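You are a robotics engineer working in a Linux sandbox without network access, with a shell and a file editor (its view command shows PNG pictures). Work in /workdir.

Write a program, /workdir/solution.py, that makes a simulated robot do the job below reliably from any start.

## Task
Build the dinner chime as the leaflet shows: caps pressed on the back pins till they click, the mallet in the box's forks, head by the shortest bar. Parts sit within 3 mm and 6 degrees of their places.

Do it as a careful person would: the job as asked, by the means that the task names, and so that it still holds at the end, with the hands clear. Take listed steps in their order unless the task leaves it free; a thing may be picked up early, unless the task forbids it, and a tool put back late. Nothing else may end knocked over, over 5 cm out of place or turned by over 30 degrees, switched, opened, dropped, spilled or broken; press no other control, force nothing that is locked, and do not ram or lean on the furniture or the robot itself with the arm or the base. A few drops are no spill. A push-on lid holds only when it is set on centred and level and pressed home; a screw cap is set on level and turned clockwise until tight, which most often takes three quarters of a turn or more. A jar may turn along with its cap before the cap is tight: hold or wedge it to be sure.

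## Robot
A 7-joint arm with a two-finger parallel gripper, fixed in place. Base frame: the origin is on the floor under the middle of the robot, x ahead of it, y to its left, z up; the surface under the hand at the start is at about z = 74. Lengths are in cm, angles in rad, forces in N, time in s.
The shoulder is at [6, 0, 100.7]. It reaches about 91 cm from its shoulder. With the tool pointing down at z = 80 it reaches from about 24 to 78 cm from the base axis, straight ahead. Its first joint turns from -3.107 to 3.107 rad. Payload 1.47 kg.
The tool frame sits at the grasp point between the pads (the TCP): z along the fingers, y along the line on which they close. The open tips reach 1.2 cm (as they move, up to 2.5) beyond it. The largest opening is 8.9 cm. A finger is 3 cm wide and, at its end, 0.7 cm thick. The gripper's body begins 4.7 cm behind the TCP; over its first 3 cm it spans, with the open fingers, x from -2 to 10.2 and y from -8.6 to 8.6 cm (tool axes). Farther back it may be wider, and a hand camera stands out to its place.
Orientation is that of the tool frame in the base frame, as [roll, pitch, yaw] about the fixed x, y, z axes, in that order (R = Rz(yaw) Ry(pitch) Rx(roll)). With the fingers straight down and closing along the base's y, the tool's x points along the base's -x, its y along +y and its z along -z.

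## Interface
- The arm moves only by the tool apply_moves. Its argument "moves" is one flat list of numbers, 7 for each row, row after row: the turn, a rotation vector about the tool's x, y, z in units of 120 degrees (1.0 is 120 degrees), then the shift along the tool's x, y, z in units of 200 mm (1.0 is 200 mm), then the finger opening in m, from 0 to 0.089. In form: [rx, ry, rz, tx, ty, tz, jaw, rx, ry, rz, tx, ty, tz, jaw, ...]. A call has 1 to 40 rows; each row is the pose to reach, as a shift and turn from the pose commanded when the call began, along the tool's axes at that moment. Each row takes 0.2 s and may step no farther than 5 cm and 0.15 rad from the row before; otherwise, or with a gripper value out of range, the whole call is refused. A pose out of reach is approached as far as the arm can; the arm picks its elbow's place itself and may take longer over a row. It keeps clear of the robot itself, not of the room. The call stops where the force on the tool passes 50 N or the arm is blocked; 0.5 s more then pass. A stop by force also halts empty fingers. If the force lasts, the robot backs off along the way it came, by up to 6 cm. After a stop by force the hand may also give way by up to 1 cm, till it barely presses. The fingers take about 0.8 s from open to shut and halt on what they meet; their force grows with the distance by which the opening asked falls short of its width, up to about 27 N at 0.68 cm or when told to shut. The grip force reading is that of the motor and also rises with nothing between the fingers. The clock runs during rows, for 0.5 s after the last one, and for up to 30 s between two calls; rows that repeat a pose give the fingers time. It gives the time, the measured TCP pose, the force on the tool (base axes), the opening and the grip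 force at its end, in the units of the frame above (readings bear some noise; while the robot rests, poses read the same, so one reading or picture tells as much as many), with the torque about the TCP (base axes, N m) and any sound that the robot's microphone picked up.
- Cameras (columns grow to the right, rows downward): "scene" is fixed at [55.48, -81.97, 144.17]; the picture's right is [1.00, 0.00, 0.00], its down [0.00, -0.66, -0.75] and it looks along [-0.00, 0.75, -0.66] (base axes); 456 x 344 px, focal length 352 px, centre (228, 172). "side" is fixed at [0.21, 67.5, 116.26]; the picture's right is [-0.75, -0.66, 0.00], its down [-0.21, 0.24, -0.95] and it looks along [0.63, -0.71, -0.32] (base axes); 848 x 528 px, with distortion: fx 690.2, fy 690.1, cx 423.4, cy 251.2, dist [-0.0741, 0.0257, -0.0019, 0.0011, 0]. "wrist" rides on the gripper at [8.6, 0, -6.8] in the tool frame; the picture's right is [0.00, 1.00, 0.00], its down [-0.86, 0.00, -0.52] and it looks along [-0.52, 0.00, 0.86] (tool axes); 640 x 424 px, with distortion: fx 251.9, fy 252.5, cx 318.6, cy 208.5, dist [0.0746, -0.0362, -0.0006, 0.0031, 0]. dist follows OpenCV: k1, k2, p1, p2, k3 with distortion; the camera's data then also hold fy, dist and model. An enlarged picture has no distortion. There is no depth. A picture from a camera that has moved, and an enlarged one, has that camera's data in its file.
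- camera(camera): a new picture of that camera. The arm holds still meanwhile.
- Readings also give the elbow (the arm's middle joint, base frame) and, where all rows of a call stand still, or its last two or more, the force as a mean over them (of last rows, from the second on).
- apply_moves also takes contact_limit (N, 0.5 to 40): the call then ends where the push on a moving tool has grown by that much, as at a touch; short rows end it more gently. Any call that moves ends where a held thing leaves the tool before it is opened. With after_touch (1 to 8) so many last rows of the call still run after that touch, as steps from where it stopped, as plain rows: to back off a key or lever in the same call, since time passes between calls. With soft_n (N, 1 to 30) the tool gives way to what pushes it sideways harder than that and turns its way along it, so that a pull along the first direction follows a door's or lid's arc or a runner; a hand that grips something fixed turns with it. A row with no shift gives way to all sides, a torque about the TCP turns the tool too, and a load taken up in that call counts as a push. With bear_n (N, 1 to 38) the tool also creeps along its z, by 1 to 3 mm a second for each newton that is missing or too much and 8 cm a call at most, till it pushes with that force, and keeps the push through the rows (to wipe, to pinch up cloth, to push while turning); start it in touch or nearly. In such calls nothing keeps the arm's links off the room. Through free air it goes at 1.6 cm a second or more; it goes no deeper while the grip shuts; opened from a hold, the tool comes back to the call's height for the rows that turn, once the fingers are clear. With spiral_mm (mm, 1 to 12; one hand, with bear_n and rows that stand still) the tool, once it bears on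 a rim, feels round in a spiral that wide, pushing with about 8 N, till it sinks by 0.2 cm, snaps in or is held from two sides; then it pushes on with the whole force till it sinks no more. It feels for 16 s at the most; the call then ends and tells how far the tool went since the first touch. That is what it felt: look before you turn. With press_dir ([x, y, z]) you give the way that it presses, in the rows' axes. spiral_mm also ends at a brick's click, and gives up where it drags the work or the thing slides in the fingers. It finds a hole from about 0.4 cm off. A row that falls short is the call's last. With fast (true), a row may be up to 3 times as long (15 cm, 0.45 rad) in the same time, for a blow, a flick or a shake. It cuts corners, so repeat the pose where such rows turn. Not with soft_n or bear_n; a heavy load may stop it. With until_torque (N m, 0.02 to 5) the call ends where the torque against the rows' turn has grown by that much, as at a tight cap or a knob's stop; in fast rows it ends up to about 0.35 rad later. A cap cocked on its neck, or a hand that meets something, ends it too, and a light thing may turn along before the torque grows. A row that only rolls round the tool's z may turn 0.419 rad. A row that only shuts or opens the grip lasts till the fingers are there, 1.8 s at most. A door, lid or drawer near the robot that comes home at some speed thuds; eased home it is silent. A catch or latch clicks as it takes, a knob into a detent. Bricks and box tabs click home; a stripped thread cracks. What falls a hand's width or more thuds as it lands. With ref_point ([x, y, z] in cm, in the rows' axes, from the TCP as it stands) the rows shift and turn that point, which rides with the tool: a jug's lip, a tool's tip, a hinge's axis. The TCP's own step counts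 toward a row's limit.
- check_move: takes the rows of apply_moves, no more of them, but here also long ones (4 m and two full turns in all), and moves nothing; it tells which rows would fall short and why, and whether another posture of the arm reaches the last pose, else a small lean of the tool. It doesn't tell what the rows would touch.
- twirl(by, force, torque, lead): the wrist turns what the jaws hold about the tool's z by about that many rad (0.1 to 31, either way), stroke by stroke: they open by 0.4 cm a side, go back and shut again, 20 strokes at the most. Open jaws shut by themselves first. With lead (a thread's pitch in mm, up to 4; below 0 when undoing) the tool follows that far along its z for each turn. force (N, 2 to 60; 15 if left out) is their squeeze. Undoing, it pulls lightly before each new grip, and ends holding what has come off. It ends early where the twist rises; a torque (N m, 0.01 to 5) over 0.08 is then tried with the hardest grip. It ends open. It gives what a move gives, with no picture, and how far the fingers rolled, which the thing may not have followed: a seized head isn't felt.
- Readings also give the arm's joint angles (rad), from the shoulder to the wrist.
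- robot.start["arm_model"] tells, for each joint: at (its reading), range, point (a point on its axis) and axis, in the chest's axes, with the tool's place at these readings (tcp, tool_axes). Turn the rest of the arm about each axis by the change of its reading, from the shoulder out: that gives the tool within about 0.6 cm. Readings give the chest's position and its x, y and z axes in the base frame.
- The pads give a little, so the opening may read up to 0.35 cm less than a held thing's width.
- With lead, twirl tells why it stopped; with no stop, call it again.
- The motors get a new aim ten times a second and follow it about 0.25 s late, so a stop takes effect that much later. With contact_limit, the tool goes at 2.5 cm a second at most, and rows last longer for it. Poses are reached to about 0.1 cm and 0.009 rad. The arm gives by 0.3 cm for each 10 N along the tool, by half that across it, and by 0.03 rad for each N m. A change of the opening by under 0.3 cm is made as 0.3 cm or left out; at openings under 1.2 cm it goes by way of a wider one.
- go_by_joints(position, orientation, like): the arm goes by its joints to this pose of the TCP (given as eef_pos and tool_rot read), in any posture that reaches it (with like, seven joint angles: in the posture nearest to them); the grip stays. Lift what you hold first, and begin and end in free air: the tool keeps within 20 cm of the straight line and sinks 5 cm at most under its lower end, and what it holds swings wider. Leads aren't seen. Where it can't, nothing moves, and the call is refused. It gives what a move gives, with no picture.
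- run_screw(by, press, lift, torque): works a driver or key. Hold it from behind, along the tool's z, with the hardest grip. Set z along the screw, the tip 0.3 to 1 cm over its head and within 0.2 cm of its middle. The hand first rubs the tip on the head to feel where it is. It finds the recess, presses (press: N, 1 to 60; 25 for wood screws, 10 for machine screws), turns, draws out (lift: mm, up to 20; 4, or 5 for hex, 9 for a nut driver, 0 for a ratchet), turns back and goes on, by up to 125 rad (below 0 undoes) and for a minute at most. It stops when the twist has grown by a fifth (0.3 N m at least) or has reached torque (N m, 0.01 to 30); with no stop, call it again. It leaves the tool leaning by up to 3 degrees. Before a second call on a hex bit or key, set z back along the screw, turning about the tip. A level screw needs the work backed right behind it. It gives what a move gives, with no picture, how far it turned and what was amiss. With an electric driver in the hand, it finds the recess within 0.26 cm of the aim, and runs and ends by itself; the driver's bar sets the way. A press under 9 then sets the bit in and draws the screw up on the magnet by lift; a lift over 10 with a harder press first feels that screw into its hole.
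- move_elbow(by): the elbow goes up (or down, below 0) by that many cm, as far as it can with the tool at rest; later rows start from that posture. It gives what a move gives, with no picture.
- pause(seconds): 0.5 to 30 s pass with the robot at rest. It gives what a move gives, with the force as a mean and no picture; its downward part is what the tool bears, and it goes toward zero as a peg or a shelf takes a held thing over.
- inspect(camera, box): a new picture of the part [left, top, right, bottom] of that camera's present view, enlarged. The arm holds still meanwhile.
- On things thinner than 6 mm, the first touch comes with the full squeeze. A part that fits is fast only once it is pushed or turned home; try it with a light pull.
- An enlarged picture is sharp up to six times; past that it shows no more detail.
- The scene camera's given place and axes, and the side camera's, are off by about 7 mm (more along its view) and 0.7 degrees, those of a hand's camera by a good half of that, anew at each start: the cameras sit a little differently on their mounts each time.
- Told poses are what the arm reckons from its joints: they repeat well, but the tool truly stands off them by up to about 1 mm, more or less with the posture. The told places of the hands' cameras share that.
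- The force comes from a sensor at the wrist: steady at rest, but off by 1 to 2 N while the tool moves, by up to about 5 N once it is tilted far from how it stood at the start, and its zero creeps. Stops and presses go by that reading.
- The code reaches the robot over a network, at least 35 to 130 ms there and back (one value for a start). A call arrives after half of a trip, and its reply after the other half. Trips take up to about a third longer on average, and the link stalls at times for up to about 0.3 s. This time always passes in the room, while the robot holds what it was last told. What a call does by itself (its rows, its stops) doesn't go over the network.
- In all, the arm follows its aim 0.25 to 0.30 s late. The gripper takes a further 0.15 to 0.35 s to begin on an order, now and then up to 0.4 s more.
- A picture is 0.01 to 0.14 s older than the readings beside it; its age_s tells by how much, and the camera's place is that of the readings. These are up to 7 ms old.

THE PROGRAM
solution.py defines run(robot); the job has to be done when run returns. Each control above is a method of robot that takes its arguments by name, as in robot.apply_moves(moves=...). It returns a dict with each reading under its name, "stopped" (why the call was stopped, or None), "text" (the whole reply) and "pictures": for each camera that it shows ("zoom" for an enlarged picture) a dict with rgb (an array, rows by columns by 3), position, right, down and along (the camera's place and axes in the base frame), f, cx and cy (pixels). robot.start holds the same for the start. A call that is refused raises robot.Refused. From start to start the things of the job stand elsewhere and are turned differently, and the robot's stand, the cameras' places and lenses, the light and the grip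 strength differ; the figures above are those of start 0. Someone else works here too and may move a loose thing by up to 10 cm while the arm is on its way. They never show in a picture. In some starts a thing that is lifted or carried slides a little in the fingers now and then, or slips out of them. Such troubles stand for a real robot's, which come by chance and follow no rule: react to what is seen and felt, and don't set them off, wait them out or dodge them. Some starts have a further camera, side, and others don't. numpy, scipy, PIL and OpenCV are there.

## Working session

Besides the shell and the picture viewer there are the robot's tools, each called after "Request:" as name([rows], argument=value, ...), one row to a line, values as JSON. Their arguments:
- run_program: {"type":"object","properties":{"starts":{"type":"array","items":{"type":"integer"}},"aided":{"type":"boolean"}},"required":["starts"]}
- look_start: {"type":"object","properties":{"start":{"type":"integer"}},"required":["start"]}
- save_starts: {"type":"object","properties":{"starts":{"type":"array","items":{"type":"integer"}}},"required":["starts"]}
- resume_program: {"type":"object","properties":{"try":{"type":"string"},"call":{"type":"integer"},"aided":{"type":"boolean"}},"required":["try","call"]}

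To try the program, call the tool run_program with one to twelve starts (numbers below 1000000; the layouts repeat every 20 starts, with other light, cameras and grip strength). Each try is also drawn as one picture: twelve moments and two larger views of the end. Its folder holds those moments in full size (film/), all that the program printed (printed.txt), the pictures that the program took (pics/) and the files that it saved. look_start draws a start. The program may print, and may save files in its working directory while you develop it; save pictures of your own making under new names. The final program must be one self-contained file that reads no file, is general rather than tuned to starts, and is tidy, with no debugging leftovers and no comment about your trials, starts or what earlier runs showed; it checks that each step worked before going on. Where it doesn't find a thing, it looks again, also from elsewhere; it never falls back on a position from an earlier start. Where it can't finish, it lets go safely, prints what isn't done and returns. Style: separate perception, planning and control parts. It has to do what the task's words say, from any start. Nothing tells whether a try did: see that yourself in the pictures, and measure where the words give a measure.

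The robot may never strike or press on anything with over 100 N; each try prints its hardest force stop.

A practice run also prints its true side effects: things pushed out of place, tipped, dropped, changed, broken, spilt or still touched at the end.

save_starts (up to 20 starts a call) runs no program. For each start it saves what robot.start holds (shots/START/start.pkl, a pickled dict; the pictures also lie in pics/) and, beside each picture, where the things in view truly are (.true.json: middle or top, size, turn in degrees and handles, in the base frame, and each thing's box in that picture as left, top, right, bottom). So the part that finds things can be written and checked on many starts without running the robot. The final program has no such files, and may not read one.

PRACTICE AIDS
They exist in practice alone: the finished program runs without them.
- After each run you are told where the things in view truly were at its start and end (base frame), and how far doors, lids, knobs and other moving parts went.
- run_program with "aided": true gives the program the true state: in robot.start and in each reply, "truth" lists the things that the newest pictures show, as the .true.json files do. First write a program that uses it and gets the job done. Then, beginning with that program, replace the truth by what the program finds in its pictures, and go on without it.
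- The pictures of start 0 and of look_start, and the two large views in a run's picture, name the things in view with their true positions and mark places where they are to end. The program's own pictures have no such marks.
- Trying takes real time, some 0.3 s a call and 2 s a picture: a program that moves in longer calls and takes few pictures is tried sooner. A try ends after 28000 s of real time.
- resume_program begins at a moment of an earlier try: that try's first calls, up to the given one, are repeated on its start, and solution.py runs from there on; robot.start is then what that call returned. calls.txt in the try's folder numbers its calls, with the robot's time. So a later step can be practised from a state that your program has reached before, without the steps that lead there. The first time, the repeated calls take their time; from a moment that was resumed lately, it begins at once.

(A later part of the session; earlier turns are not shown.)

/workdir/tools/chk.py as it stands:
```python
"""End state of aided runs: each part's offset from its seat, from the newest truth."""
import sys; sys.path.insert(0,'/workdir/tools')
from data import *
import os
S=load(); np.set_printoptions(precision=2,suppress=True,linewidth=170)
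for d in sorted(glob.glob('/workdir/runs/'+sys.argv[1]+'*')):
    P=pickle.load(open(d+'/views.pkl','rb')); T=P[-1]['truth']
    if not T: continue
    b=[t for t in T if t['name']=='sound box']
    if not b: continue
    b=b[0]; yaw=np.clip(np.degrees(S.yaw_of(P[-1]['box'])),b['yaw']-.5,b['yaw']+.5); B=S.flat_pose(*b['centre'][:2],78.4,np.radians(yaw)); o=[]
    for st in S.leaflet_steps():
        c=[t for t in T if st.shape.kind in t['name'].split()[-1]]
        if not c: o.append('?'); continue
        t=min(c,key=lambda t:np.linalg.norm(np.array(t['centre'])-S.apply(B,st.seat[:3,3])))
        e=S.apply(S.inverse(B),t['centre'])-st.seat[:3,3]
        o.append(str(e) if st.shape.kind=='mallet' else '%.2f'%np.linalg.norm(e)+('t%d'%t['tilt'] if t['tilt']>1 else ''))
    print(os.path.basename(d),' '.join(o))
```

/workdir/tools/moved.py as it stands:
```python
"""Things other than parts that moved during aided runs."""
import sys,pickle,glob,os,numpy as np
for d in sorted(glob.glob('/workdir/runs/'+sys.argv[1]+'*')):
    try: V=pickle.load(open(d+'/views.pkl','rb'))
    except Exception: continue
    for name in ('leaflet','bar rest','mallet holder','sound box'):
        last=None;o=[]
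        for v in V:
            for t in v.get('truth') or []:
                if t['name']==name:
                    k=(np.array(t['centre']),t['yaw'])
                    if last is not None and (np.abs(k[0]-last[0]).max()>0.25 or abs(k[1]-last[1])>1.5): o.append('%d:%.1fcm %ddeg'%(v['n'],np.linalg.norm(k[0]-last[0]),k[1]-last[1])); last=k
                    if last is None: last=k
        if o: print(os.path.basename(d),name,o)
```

Request:
run_program(starts=[300,301,302,303,304,305,306,307,308,309,310,311], aided=true)

```text
start 300: the program ran to its end; ended at 428 s after 253 calls; force stops 0; side effects: none; picture: runs/033_start300/film.png
truly, at the start (base frame, cm): sound box middle [64.3, -3.7, 77.5], turned -90.0 degrees; cushion strip middle [58.9, -26.3, 74.5], turned -1.0 degrees; cushion strip middle [57.3, -30.5, 74.5], turned 2.0 degrees; longest chime bar middle [62.1, 25.1, 75.7], turned -120.0 degrees; long chime bar middle [67.8, 34.8, 75.7], turned -120.0 degrees; short chime bar middle [59.3, 20.3, 75.7], turned -120.0 degrees; shortest chime bar middle [64.9, 29.9, 75.7], turned -120.0 degrees; mallet middle [50.5, -45.8, 76.5], turned 1.0 degrees; pin cap middle [45.4, -39.8, 74.8], turned -58.0 degrees; pin cap middle [52.0, -36.1, 74.8], turned -107.0 degrees; pin cap middle [56.2, -36.5, 74.8], turned -64.0 degrees; pin cap middle [73.5, -44.1, 74.8], turned 99.0 degrees
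truly, at the end (base frame, cm): sound box middle [64.3, -3.7, 77.5], turned -90.0 degrees; cushion strip middle [61.4, -3.7, 78.9], turned 95.0 degrees; cushion strip middle [70.3, -3.8, 78.9], turned 84.0 degrees; longest chime bar middle [65.9, 4.7, 79.7], turned -90.0 degrees; long chime bar middle [65.8, -0.9, 79.7], turned -90.0 degrees; short chime bar middle [65.9, -6.5, 79.7], turned -90.0 degrees; shortest chime bar middle [65.9, -12.1, 79.7], turned -90.0 degrees; mallet middle [53.5, -3.8, 80.3], turned -90.0 degrees; pin cap middle [70.5, -0.9, 81.0], turned -9.0 degrees; pin cap middle [71.1, 4.7, 81.0], turned -59.0 degrees; pin cap middle [70.0, -6.5, 81.0], turned -40.0 degrees; pin cap middle [69.4, -12.1, 81.0], turned 148.0 degrees; bar rest middle [63.5, 27.5, 74.7], turned -120.0 degrees; leaflet middle [94.4, -19.2, 87.3], turned -83.0 degrees
[253] The dinner chime is built.
t 428 calls 253 done 11

start 301: the program ran to its end; ended at 419 s after 262 calls; force stops 0; side effects: none; picture: runs/033_start301/film.png
truly, at the start (base frame, cm): sound box middle [65.8, -4.9, 77.5], turned -85.0 degrees; cushion strip middle [40.4, -21.3, 74.5], turned -28.0 degrees; cushion strip middle [68.4, -25.7, 74.5], turned -15.0 degrees; longest chime bar middle [70.1, 24.4, 75.7], turned -84.0 degrees; long chime bar middle [68.8, 35.5, 75.7], turned -84.0 degrees; short chime bar middle [70.7, 18.8, 75.7], turned -84.0 degrees; shortest chime bar middle [69.5, 29.9, 75.7], turned -84.0 degrees; mallet middle [69.2, -45.4, 76.5], turned -27.0 degrees; pin cap middle [40.0, -29.7, 74.8], turned -94.0 degrees; pin cap middle [53.9, -29.6, 74.8], turned 92.0 degrees; pin cap middle [56.4, -34.7, 74.8], turned -73.0 degrees;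 pin cap middle [76.3, -36.0, 74.8], turned -83.0 degrees; mallet holder middle [69.0, -45.2, 75.6], turned -27.0 degrees
truly, at the end (base frame, cm): sound box middle [65.7, -4.9, 77.5], turned -85.0 degrees; cushion strip middle [71.7, -4.4, 78.9], turned 89.0 degrees; cushion strip middle [62.8, -5.2, 78.9], turned -79.0 degrees; longest chime bar middle [66.6, 3.6, 79.7], turned -85.0 degrees; long chime bar middle [67.0, -2.0, 79.7], turned -85.0 degrees; short chime bar middle [67.4, -7.5, 79.7], turned -86.0 degrees; shortest chime bar middle [68.0, -13.1, 79.7], turned -86.0 degrees; mallet middle [54.9, -6.0, 80.3], turned -85.0 degrees; pin cap middle [71.7, -1.6, 81.0], turned -58.0 degrees; pin cap middle [71.8, 4.1, 81.0], turned 124.0 degrees; pin cap middle [71.6, -7.2, 81.0], turned -40.0 degrees; pin cap middle [71.5, -12.8, 81.0], turned -83.0 degrees; leaflet middle [93.1, -5.1, 87.3], turned -83.0 degrees; bar rest middle [69.8, 27.1, 74.7], turned -84.0 degrees
[262] The dinner chime is built.
t 419 calls 262 done 11

start 302: the program ran to its end; ended at 429 s after 265 calls; force stops 0; side effects: none; picture: runs/033_start302/film.png
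truly, at the start (base frame, cm): sound box middle [52.3, -40.3, 77.5], turned -144.0 degrees; cushion strip middle [41.8, -71.9, 74.5], turned -135.0 degrees; cushion strip middle [33.3, -57.7, 74.5], turned -47.0 degrees; longest chime bar middle [71.2, -20.4, 75.7], turned -141.0 degrees; long chime bar middle [79.9, -13.3, 75.7], turned -141.0 degrees; short chime bar middle [66.9, -23.9, 75.7], turned -141.0 degrees; shortest chime bar middle [75.5, -16.8, 75.7], turned -141.0 degrees; mallet middle [27.7, -67.0, 76.5], turned -55.0 degrees; pin cap middle [24.1, -33.1, 74.8], turned -16.0 degrees; pin cap middle [28.7, -37.0, 74.8], turned -161.0 degrees; pin cap middle [34.5, -65.6, 74.8], turned 96.0 degrees; pin cap middle [42.1, -57.5, 74.8], turned 74.0 degrees; bar rest middle [73.4, -18.6, 74.7], turned -141.0 degrees
truly, at the end (base frame, cm): sound box middle [51.3, -34.6, 77.5], turned -144.0 degrees; cushion strip middle [49.6, -32.2, 78.9], turned -139.0 degrees; cushion strip middle [54.7, -39.3, 78.9], turned 30.0 degrees; longest chime bar middle [59.0, -30.9, 79.7], turned -144.0 degrees; long chime bar middle [54.5, -34.1, 79.7], turned -144.0 degrees; short chime bar middle [50.0, -37.4, 79.7], turned -144.0 degrees; shortest chime bar middle [45.4, -40.7, 79.7], turned -144.0 degrees; mallet middle [44.8, -25.9, 80.3], turned -144.0 degrees; pin cap middle [47.5, -43.6, 81.0], turned 4.0 degrees; pin cap middle [52.3, -40.8, 81.0], turned -141.0 degrees; pin cap middle [62.1, -35.1, 81.0], turned 136.0 degrees; pin cap middle [57.2, -37.9, 81.0], turned 100.0 degrees; bar rest middle [73.4, -18.6, 74.7], turned -141.0 degrees; leaflet middle [69.1, -66.2, 87.3], turned -126.0 degrees
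[265] The dinner chime is built.
t 429 calls 265 done 11

start 303: the program ran to its end; ended at 419 s after 271 calls; force stops 0; side effects: none; picture: runs/033_start303/film.png
truly, at the start (base frame, cm): sound box middle [64.6, -6.6, 77.5], turned 17.0 degrees; cushion strip middle [37.3, -19.3, 74.5], turned -110.0 degrees; cushion strip middle [55.9, -31.5, 74.5], turned 5.0 degrees; longest chime bar middle [54.1, 22.2, 75.7], turned -101.0 degrees; long chime bar middle [56.3, 33.1, 75.7], turned -101.0 degrees; short chime bar middle [53.0, 16.7, 75.7], turned -101.0 degrees; shortest chime bar middle [55.2, 27.6, 75.7], turned -101.0 degrees; mallet middle [58.8, -44.9, 76.5], turned -7.0 degrees; pin cap middle [49.6, -37.3, 74.8], turned -81.0 degrees; pin cap middle [57.2, -39.4, 74.8], turned -90.0 degrees; pin cap middle [69.5, -31.0, 74.8], turned -20.0 degrees; pin cap middle [57.1, -26.4, 74.8], turned -168.0 degrees; mallet holder middle [58.5, -44.9, 75.6], turned -7.0 degrees
truly, at the end (base frame, cm): sound box middle [64.6, -6.6, 77.5], turned 17.0 degrees; cushion strip middle [62.8, -1.0, 78.9], turned 12.0 degrees; cushion strip middle [65.4, -9.4, 78.9], turned 23.0 degrees; longest chime bar middle [56.1, -7.7, 79.7], turned -163.0 degrees; long chime bar middle [61.4, -6.0, 79.7], turned -163.0 degrees; short chime bar middle [66.8, -4.5, 79.7], turned -163.0 degrees; shortest chime bar middle [72.1, -2.7, 79.7], turned -163.0 degrees; mallet middle [67.8, -17.1, 80.3], turned 17.0 degrees; pin cap middle [60.1, -1.6, 81.0], turned -49.0 degrees; pin cap middle [54.6, -2.7, 81.0], turned -59.0 degrees; pin cap middle [71.1, 0.7, 81.0], turned 13.0 degrees; pin cap middle [65.6, -0.4, 81.0], turned -136.0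 degrees; leaflet middle [95.3, -5.2, 87.3], turned -96.0 degrees; bar rest middle [54.7, 24.9, 74.7], turned -101.0 degrees; mallet holder middle [58.5, -44.9, 75.6], turned -7.0 degrees
[271] The dinner chime is built.
t 419 calls 271 done 11

start 304: the program ran to its end; ended at 426 s after 252 calls; force stops 0; side effects: none; picture: runs/033_start304/film.png
truly, at the start (base frame, cm): sound box middle [52.9, -46.8, 77.5], turned -138.0 degrees; cushion strip middle [34.5, -64.4, 74.5], turned 130.0 degrees; cushion strip middle [24.8, -31.6, 74.5], turned -118.0 degrees; longest chime bar middle [63.0, -17.0, 75.7], turned -142.0 degrees; long chime bar middle [71.8, -10.1, 75.7], turned -142.0 degrees; short chime bar middle [58.6, -20.5, 75.7], turned -142.0 degrees; shortest chime bar middle [67.4, -13.5, 75.7], turned -142.0 degrees; mallet middle [26.0, -79.5, 76.5], turned -84.0 degrees; pin cap middle [13.4, -62.5, 74.8], turned 78.0 degrees; pin cap middle [29.0, -50.5, 74.8], turned 0.0 degrees; pin cap middle [21.1, -55.5, 74.8], turned -26.0 degrees; pin cap middle [40.9, -77.7, 74.8], turned -156.0 degrees; bar rest middle [65.2, -15.3, 74.7], turned -142.0 degrees
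truly, at the end (base frame, cm): sound box middle [52.9, -46.8, 77.5], turned -138.0 degrees; cushion strip middle [50.9, -44.7, 78.9], turned -132.0 degrees; cushion strip middle [56.9, -51.2, 78.9], turned 37.0 degrees; longest chime bar middle [60.0, -42.2, 79.7], turned -137.0 degrees; long chime bar middle [56.0, -46.1, 79.7], turned -138.0 degrees; short chime bar middle [51.9, -49.8, 79.7], turned -138.0 degrees; shortest chime bar middle [47.7, -53.6, 79.7], turned -137.0 degrees; mallet middle [45.6, -38.8, 80.3], turned -138.0 degrees; pin cap middle [54.6, -52.9, 81.0], turned 117.0 degrees; pin cap middle [63.6, -46.2, 81.0], turned 22.0 degrees; pin cap middle [59.1, -49.5, 81.0], turned 2.0 degrees; pin cap middle [50.1, -56.2, 81.0], turned -177.0 degrees; leaflet middle [68.8, -67.7, 87.3], turned -130.0 degrees; bar rest middle [65.3, -15.3, 74.7], turned -142.0 degrees
[252] The dinner chime is built.
t 426 calls 252 done 11

start 305: the program ran to its end; ended at 377 s after 238 calls; force stops 0; side effects: none; picture: runs/033_start305/film.png
truly, at the start (base frame, cm): sound box middle [66.9, -9.3, 77.5], turned 3.0 degrees; cushion strip middle [40.1, -21.2, 74.5], turned 111.0 degrees; cushion strip middle [74.6, -26.9, 74.5], turned 0.0 degrees; longest chime bar middle [52.2, 18.1, 75.7], turned -104.0 degrees; long chime bar middle [55.0, 29.0, 75.7], turned -104.0 degrees; short chime bar middle [50.9, 12.7, 75.7], turned -104.0 degrees; shortest chime bar middle [53.6, 23.5, 75.7], turned -104.0 degrees; mallet middle [53.8, -43.6, 76.5], turned 7.0 degrees; pin cap middle [59.1, -31.2, 74.8], turned -69.0 degrees; pin cap middle [54.0, -36.1, 74.8], turned -66.0 degrees; pin cap middle [59.5, -38.3, 74.8], turned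 -87.0 degrees; pin cap middle [73.9, -39.8, 74.8], turned -107.0 degrees; mallet holder middle [53.5, -43.7, 75.6], turned 7.0 degrees
truly, at the end (base frame, cm): sound box middle [66.9, -9.4, 77.5], turned 3.0 degrees; cushion strip middle [66.7, -3.5, 78.9], turned 177.0 degrees; cushion strip middle [67.0, -12.3, 78.9], turned 8.0 degrees; longest chime bar middle [58.5, -8.3, 79.7], turned -178.0 degrees; long chime bar middle [64.0, -8.1, 79.7], turned -177.0 degrees; short chime bar middle [69.6, -7.8, 79.7], turned -177.0 degrees; shortest chime bar middle [75.2, -7.5, 79.7], turned 3.0 degrees; mallet middle [67.5, -20.3, 80.3], turned 3.0 degrees; pin cap middle [63.9, -3.3, 81.0], turned -35.0 degrees; pin cap middle [58.2, -3.0, 81.0], turned -34.0 degrees; pin cap middle [69.5, -3.6, 81.0], turned -69.0 degrees; pin cap middle [75.1, -3.9, 81.0], turned -76.0 degrees; leaflet middle [93.2, -2.3, 87.3], turned -89.0 degrees; bar rest middle [52.9, 20.8, 74.7], turned -104.0 degrees; mallet holder middle [53.5, -43.6, 75.6], turned 7.0 degrees
[238] The dinner chime is built.
t 377 calls 238 done 11

start 306: the program ran to its end; ended at 407 s after 249 calls; force stops 0; side effects: none; picture: runs/033_start306/film.png
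truly, at the start (base frame, cm): sound box middle [61.7, -8.9, 77.5], turned -88.0 degrees; cushion strip middle [61.6, -25.2, 74.5], turned 0.0 degrees; cushion strip middle [51.3, -30.5, 74.5], turned -7.0 degrees; longest chime bar middle [54.6, 18.7, 75.7], turned -123.0 degrees; long chime bar middle [60.7, 28.0, 75.7], turned -123.0 degrees; short chime bar middle [51.5, 14.0, 75.7], turned -123.0 degrees; shortest chime bar middle [57.7, 23.3, 75.7], turned -123.0 degrees; mallet middle [67.7, -47.5, 76.5], turned -16.0 degrees; pin cap middle [56.1, -41.0, 74.8], turned -108.0 degrees; pin cap middle [57.6, -37.1, 74.8], turned -30.0 degrees; pin cap middle [71.5, -30.7, 74.8], turned -94.0 degrees; pin cap middle [81.0, -26.5, 74.8], turned -87.0 degrees; bar rest middle [56.1, 21.0, 74.7], turned -123.0 degrees
truly, at the end (base frame, cm): sound box middle [61.7, -8.9, 77.5], turned -88.0 degrees; cushion strip middle [58.7, -8.9, 78.9], turned 97.0 degrees; cushion strip middle [67.5, -8.7, 78.9], turned 86.0 degrees; longest chime bar middle [62.9, -0.4, 79.7], turned -88.0 degrees; long chime bar middle [63.1, -6.0, 79.7], turned -89.0 degrees; short chime bar middle [63.3, -11.6, 79.7], turned -89.0 degrees; shortest chime bar middle [63.4, -17.2, 79.7], turned -89.0 degrees; mallet middle [50.9, -9.2, 80.3], turned -88.0 degrees; pin cap middle [67.4, -11.5, 81.0], turned -87.0 degrees; pin cap middle [68.2, -0.3, 81.0], turned 10.0 degrees; pin cap middle [67.8, -5.9, 81.0], turned -69.0 degrees; pin cap middle [67.0, -17.1, 81.0], turned -105.0 degrees; leaflet middle [89.7, -1.0, 87.3], turned -90.0 degrees; bar rest middle [56.1, 21.0, 74.7], turned -123.0 degrees
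[249] The dinner chime is built.
t 407 calls 249 done 11

start 307: the program ran to its end; ended at 545 s after 321 calls; force stops 0; side effects: none; picture: runs/033_start307/film.png
truly, at the start (base frame, cm): sound box middle [66.5, 6.6, 77.5], turned -176.0 degrees; cushion strip middle [43.9, 5.1, 74.5], turned 78.0 degrees; cushion strip middle [61.9, -10.3, 74.5], turned 1.0 degrees; longest chime bar middle [57.9, 36.5, 75.7], turned -109.0 degrees; long chime bar middle [61.5, 47.1, 75.7], turned -109.0 degrees; short chime bar middle [56.0, 31.2, 75.7], turned -109.0 degrees; shortest chime bar middle [59.7, 41.8, 75.7], turned -109.0 degrees; mallet middle [52.9, -27.7, 76.5], turned 21.0 degrees; pin cap middle [55.3, -14.6, 74.8], turned -124.0 degrees; pin cap middle [70.2, -17.3, 74.8], turned -85.0 degrees; pin cap middle [75.8, -13.6, 74.8], turned -72.0 degrees; pin cap middle [65.8, -23.1, 74.8], turned 24.0 degrees; mallet holder middle [52.7, -27.8, 75.6], turned 21.0 degrees
truly, at the end (base frame, cm): sound box middle [65.8, 6.5, 77.5], turned -173.0 degrees; cushion strip middle [66.5, 0.7, 78.9], turned 1.0 degrees; cushion strip middle [65.5, 9.4, 78.9], turned 12.0 degrees; longest chime bar middle [74.3, 6.0, 79.7], turned -174.0 degrees; long chime bar middle [68.8, 5.4, 79.7], turned -174.0 degrees; short chime bar middle [63.3, 4.7, 79.7], turned -173.0 degrees; shortest chime bar middle [57.7, 4.1, 79.7], turned -173.0 degrees; mallet middle [64.5, 17.4, 80.3], turned -173.0 degrees; pin cap middle [69.3, 0.7, 81.0], turned -112.0 degrees; pin cap middle [74.9, 0.8, 81.0], turned -38.0 degrees; pin cap middle [58.1, 0.5, 81.0], turned -53.0 degrees; pin cap middle [63.7, 0.6, 81.0], turned 56.0 degrees; leaflet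 middle [95.0, 20.2, 87.3], turned -95.0 degrees; bar rest middle [58.8, 39.2, 74.7], turned -109.0 degrees; mallet holder middle [52.7, -27.8, 75.6], turned 21.0 degrees
[321] The dinner chime is built.
t 545 calls 321 done 11

start 308: the program ran to its end; ended at 405 s after 260 calls; force stops 0; side effects: none; picture: runs/033_start308/film.png
truly, at the start (base frame, cm): sound box middle [52.1, -45.2, 77.5], turned -118.0 degrees; cushion strip middle [41.9, -67.3, 74.5], turned -43.0 degrees; cushion strip middle [20.1, -35.7, 74.5], turned 120.0 degrees; longest chime bar middle [65.9, -17.7, 75.7], turned -115.0 degrees; long chime bar middle [70.7, -7.6, 75.7], turned -115.0 degrees; short chime bar middle [63.5, -22.8, 75.7], turned -115.0 degrees; shortest chime bar middle [68.3, -12.7, 75.7], turned -115.0 degrees; mallet middle [22.0, -64.3, 76.5], turned -38.0 degrees; pin cap middle [32.2, -52.8, 74.8], turned -145.0 degrees; pin cap middle [25.4, -53.8, 74.8], turned -132.0 degrees; pin cap middle [29.5, -63.3, 74.8], turned -135.0 degrees; pin cap middle [34.1, -65.7, 74.8], turned -137.0 degrees
truly, at the end (base frame, cm): sound box middle [52.1, -45.2, 77.5], turned -118.0 degrees; cushion strip middle [49.6, -43.8, 78.9], turned -112.0 degrees; cushion strip middle [57.3, -48.0, 78.9], turned -124.0 degrees; longest chime bar middle [57.4, -38.5, 79.7], turned -118.0 degrees; long chime bar middle [54.7, -43.4, 79.7], turned -119.0 degrees; short chime bar middle [52.1, -48.3, 79.7], turned -118.0 degrees; shortest chime bar middle [49.5, -53.3, 79.7], turned -118.0 degrees; mallet middle [42.4, -40.2, 80.3], turned -118.0 degrees; pin cap middle [52.6, -55.0, 81.0], turned -173.0 degrees; pin cap middle [55.8, -50.3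, 81.0], turned -100.0 degrees; pin cap middle [58.9, -45.6, 81.0], turned -103.0 degrees; pin cap middle [62.0, -40.9, 81.0], turned -126.0 degrees; leaflet middle [74.5, -63.7, 87.3], turned -133.0 degrees; bar rest middle [67.1, -15.2, 74.7], turned -115.0 degrees; mallet holder middle [21.8, -64.1, 75.6], turned -38.0 degrees
[260] The dinner chime is built.
t 405 calls 260 done 11

start 309: the program ran to its end; ended at 388 s after 246 calls; force stops 0; side effects: none; picture: runs/033_start309/film.png
truly, at the start (base frame, cm): sound box middle [64.0, 2.9, 77.5], turned -88.0 degrees; cushion strip middle [42.9, -0.2, 74.5], turned -107.0 degrees; cushion strip middle [58.5, -17.2, 74.5], turned 178.0 degrees; longest chime bar middle [55.6, 30.1, 75.7], turned -85.0 degrees; long chime bar middle [54.5, 41.2, 75.7], turned -85.0 degrees; short chime bar middle [56.1, 24.5, 75.7], turned -85.0 degrees; shortest chime bar middle [55.1, 35.6, 75.7], turned -85.0 degrees; mallet middle [55.9, -36.0, 76.5], turned -29.0 degrees; pin cap middle [44.1, -23.4, 74.8], turned -128.0 degrees; pin cap middle [70.0, -23.9, 74.8], turned 113.0 degrees; pin cap middle [64.1, -24.0, 74.8], turned -104.0 degrees; pin cap middle [80.9, -33.3, 74.8], turned 29.0 degrees; bar rest middle [55.3, 32.8, 74.7], turned -85.0 degrees
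truly, at the end (base frame, cm): sound box middle [64.0, 2.9, 77.5], turned -88.0 degrees; cushion strip middle [69.9, 3.1, 78.9], turned -93.0 degrees; cushion strip middle [61.1, 2.7, 78.9], turned -82.0 degrees; longest chime bar middle [65.2, 11.3, 79.7], turned -88.0 degrees; long chime bar middle [65.4, 5.6, 79.7], turned -88.0 degrees; short chime bar middle [65.7, 0.1, 79.7], turned -88.0 degrees; shortest chime bar middle [65.8, -5.5, 79.7], turned -88.0 degrees; mallet middle [53.2, 2.3, 80.3], turned -88.0 degrees; pin cap middle [69.7, 0.3, 81.0], turned -92.0 degrees; pin cap middle [70.1, 5.9, 81.0], turned 135.0 degrees; pin cap middle [70.4, 11.5, 81.0], turned -77.0 degrees; pin cap middle [69.4, -5.3, 81.0], turned 27.0 degrees; leaflet middle [90.6, 10.7, 87.3], turned -95.0 degrees; bar rest middle [55.3, 32.8, 74.7], turned -85.0 degrees; mallet holder middle [55.7, -35.9, 75.6], turned -29.0 degrees
[246] The dinner chime is built.
t 388 calls 246 done 11

start 310: the program ran to its end; ended at 388 s after 248 calls; force stops 0; side effects: none; picture: runs/033_start310/film.png
truly, at the start (base frame, cm): sound box middle [65.0, -4.6, 77.5], turned -89.0 degrees; cushion strip middle [65.9, -23.6, 74.5], turned 7.0 degrees; cushion strip middle [43.3, -17.2, 74.5], turned -94.0 degrees; longest chime bar middle [72.7, 23.5, 75.7], turned -61.0 degrees; long chime bar middle [67.2, 33.2, 75.7], turned -61.0 degrees; short chime bar middle [75.4, 18.6, 75.7], turned -61.0 degrees; shortest chime bar middle [69.9, 28.4, 75.7], turned -61.0 degrees; mallet middle [68.5, -45.8, 76.5], turned 4.0 degrees; pin cap middle [52.6, -43.4, 74.8], turned -155.0 degrees; pin cap middle [51.7, -39.8, 74.8], turned -84.0 degrees; pin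 cap middle [55.7, -36.4, 74.8], turned -95.0 degrees; pin cap middle [69.6, -37.3, 74.8], turned 26.0 degrees
truly, at the end (base frame, cm): sound box middle [65.0, -4.6, 77.5], turned -89.0 degrees; cushion strip middle [62.2, -4.7, 78.9], turned 97.0 degrees; cushion strip middle [71.0, -4.5, 78.9], turned -94.0 degrees; longest chime bar middle [66.3, 3.8, 79.7], turned -88.0 degrees; long chime bar middle [66.4, -1.7, 79.7], turned -89.0 degrees; short chime bar middle [66.7, -7.3, 79.7], turned -89.0 degrees; shortest chime bar middle [66.8, -12.9, 79.7], turned -89.0 degrees; mallet middle [54.2, -4.9, 80.3], turned -88.0 degrees; pin cap middle [71.6, 4.0, 81.0], turned -107.0 degrees; pin cap middle [71.2, -1.6, 81.0], turned -41.0 degrees; pin cap middle [70.8, -7.2, 81.0], turned -63.0 degrees; pin cap middle [70.3, -12.8, 81.0], turned 42.0 degrees; leaflet middle [92.7, -15.1, 87.3], turned -93.0 degrees; bar rest middle [71.3, 25.9, 74.7], turned -61.0 degrees
[248] The dinner chime is built.
t 388 calls 248 done 11

start 311: the program ran to its end; ended at 419 s after 250 calls; force stops 0; side effects: none; picture: runs/033_start311/film.png
truly, at the start (base frame, cm): sound box middle [59.9, -6.3, 77.5], turned -169.0 degrees; cushion strip middle [60.9, -25.3, 74.5], turned -5.0 degrees; cushion strip middle [70.0, -31.7, 74.5], turned -2.0 degrees; longest chime bar middle [52.9, 22.1, 75.7], turned -78.0 degrees; long chime bar middle [50.6, 33.0, 75.7], turned -78.0 degrees; short chime bar middle [54.1, 16.6, 75.7], turned -78.0 degrees; shortest chime bar middle [51.8, 27.6, 75.7], turned -78.0 degrees; mallet middle [50.6, -45.2, 76.5], turned 3.0 degrees; pin cap middle [43.7, -29.1, 74.8], turned 43.0 degrees; pin cap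 middle [55.4, -32.8, 74.8], turned -57.0 degrees; pin cap middle [58.2, -38.1, 74.8], turned -91.0 degrees; pin cap middle [76.0, -38.4, 74.8], turned -104.0 degrees; mallet holder middle [50.3, -45.2, 75.6], turned 3.0 degrees
truly, at the end (base frame, cm): sound box middle [59.9, -6.3, 77.5], turned -170.0 degrees; cushion strip middle [60.9, -12.2, 78.9], turned 5.0 degrees; cushion strip middle [59.3, -3.5, 78.9], turned 16.0 degrees; longest chime bar middle [68.5, -6.3, 79.7], turned -170.0 degrees; long chime bar middle [63.0, -7.3, 79.7], turned -170.0 degrees; short chime bar middle [57.5, -8.3, 79.7], turned -169.0 degrees; shortest chime bar middle [52.0, -9.4, 79.7], turned -170.0 degrees; mallet middle [57.9, 4.3, 80.3], turned -170.0 degrees; pin cap middle [58.2, -12.4, 81.0], turned 70.0 degrees; pin cap middle [63.8, -11.9, 81.0], turned -31.0 degrees; pin cap middle [69.4, -11.4, 81.0], turned -65.0 degrees; pin cap middle [52.6, -12.8, 81.0], turned -122.0 degrees; leaflet middle [89.4, -5.1, 87.3], turned -92.0 degrees; bar rest middle [52.3, 24.8, 74.7], turned -78.0 degrees
[250] The dinner chime is built.
t 419 calls 250 done 11
```

```bash
cd /workdir && ls && cat build.sh && wc -l src/*.py && python tools/chk.py 033; python tools/moved.py 033
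```

```text
build.sh
pics
runs
shots
solution.py
src
start0
tools
viz
#!/bin/bash
# build.sh [final | "6,7,8" [seed]]   (steps at which the dev build lets the part fall once)
cd /workdir; cat src/[0-9]*.py > solution.py
[ "$1" = final ] || { cat tools/dev.py; echo "_DROP = [$1]; _SEED = ${2:-0}"; } >> solution.py
python -c "import solution" && wc -l solution.py
python -m pyflakes solution.py 2>/dev/null | head
   114 src/10_model.py
   136 src/15_kit.py
   285 src/20_view.py
   200 src/25_detect.py
   162 src/27_stray.py
   221 src/30_scene.py
   521 src/40_plan.py
   165 src/50_arm.py
   422 src/60_job.py
    54 src/probe_base.py
  2280 total
033_start300 0.13 0.02 0.09 0.00 0.10 0.11 0.05 0.01 0.06 0.02 [ 0.08  0.12 -0.02]
033_start301 0.11 0.05 0.14 0.05 0.07 0.08 0.12 0.08 0.04 0.03 [ 0.13  0.07 -0.02]
033_start302 0.12 0.06 0.08 0.07 0.10 0.09 0.06 0.04 0.08 0.09 [ 0.05  0.06 -0.02]
033_start303 0.05 0.08 0.04 0.08 0.17 0.08 0.04 0.07 0.03 0.08 [-0.14 -0.06 -0.02]
033_start304 0.03 0.06 0.12 0.08 0.06 0.03 0.10 0.05 0.06 0.04 [-0.03  0.09 -0.02]
033_start305 0.06 0.03 0.07 0.09 0.04 0.04 0.03 0.08 0.07 0.06 [ 0.09  0.   -0.02]
033_start306 0.12 0.12 0.08 0.06 0.06 0.07 0.01 0.02 0.04 0.06 [-0.05  0.12 -0.02]
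033_start307 0.08 0.04 0.03 0.08 0.11 0.09 0.04 0.03 0.04 0.06 [ 0.01 -0.06 -0.02]
033_start308 0.03 0.08 0.03 0.05 0.08 0.03 0.05 0.04 0.04 0.05 [ 0.11  0.01 -0.02]
033_start309 0.01 0.10 0.05 0.15 0.12 0.06 0.05 0.02 0.03 0.03 [ 0.19  0.11 -0.02]
033_start310 0.10 0.12 0.04 0.07 0.14 0.11 0.08 0.09 0.11 0.07 [ 0.    0.12 -0.02]
033_start311 0.11 0.10 0.09 0.08 0.08 0.13 0.01 0.03 0.05 0.05 [ 0.    0.13 -0.02]
033_start302 sound box ['21:5.9cm 0deg']
033_start307 sound box ['252:0.3cm 1deg', '271:0.3cm 1deg']
```

```bash
cd /workdir && python tools/story.py 033_start307 0 330 | cut -c1-200 | head -150
```

```text
T! 
18 ===== back cushion strip table_z 73.96 P(c0.1 l-0 t11) P(c0.0 l-0 t68) take18 seat27 T! confirm36 
37 ===== front cushion strip table_z 73.96 P(c0.0 l-0 t11) take37 seat45 T! confirm54 
55 ===== longest bar table_z 73.96 P(c0.8 l-0 t-54) take55 seat63 T! confirm72 
73 ===== long bar table_z 73.96 P(c1.5 l15 t-59) take73 seat81 T! confirm90 
91 ===== short bar table_z 73.96 P(c0.1 l-0 t-50) take91 seat99 T! confirm108 
109 ===== shortest bar table_z 73.96 P(c0.1 l-0 t-57) take109 seat117 T! bear confirm127 
128 ===== cap of the longest bar table_z 73.96 P(c0.1 l15 t-49) P(c0.0 l15 t-90) P(c0.0 l15 t-84) P(c0.0 l15 t-88) take128 seat138 T! press_home147 snap 
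151 ===== cap of the long bar table_z 73.96 P(c0.0 l15 t-49) P(c0.0 l15 t-64) P(c0.0 l15 t-58) take151 seat161 T! press_home170 T! 
174 ===== cap of the short bar table_z 73.96 P(c0.0 l15 t-49) P(c0.0 l15 t-64) take174 seat183 T! press_home192 T! T! 
196 ===== cap of the shortest bar table_z 73.96 P(c0.0 l15 t-49) take196 seat205 T! press_home214 T! T! 
218 ===== mallet table_z 73.96 P(c0.5 l-0 t-129) take218 seat226 T! true_up_mallet241 confirm241 T! confirm250 confirm259 T! confirm269 
278 ===== mallet table_z 73.96 ex 
291 fit(69.00 17.88 80.29 t3 s0.92) T[68.9 17.8 80.2] t8 y-174.0 P(c0.4 l-5 t-9) take291 seat299 T! true_up_mallet308 confirm308 T! confirm317 check319 
321 PRINT The dinner chime is built.
```

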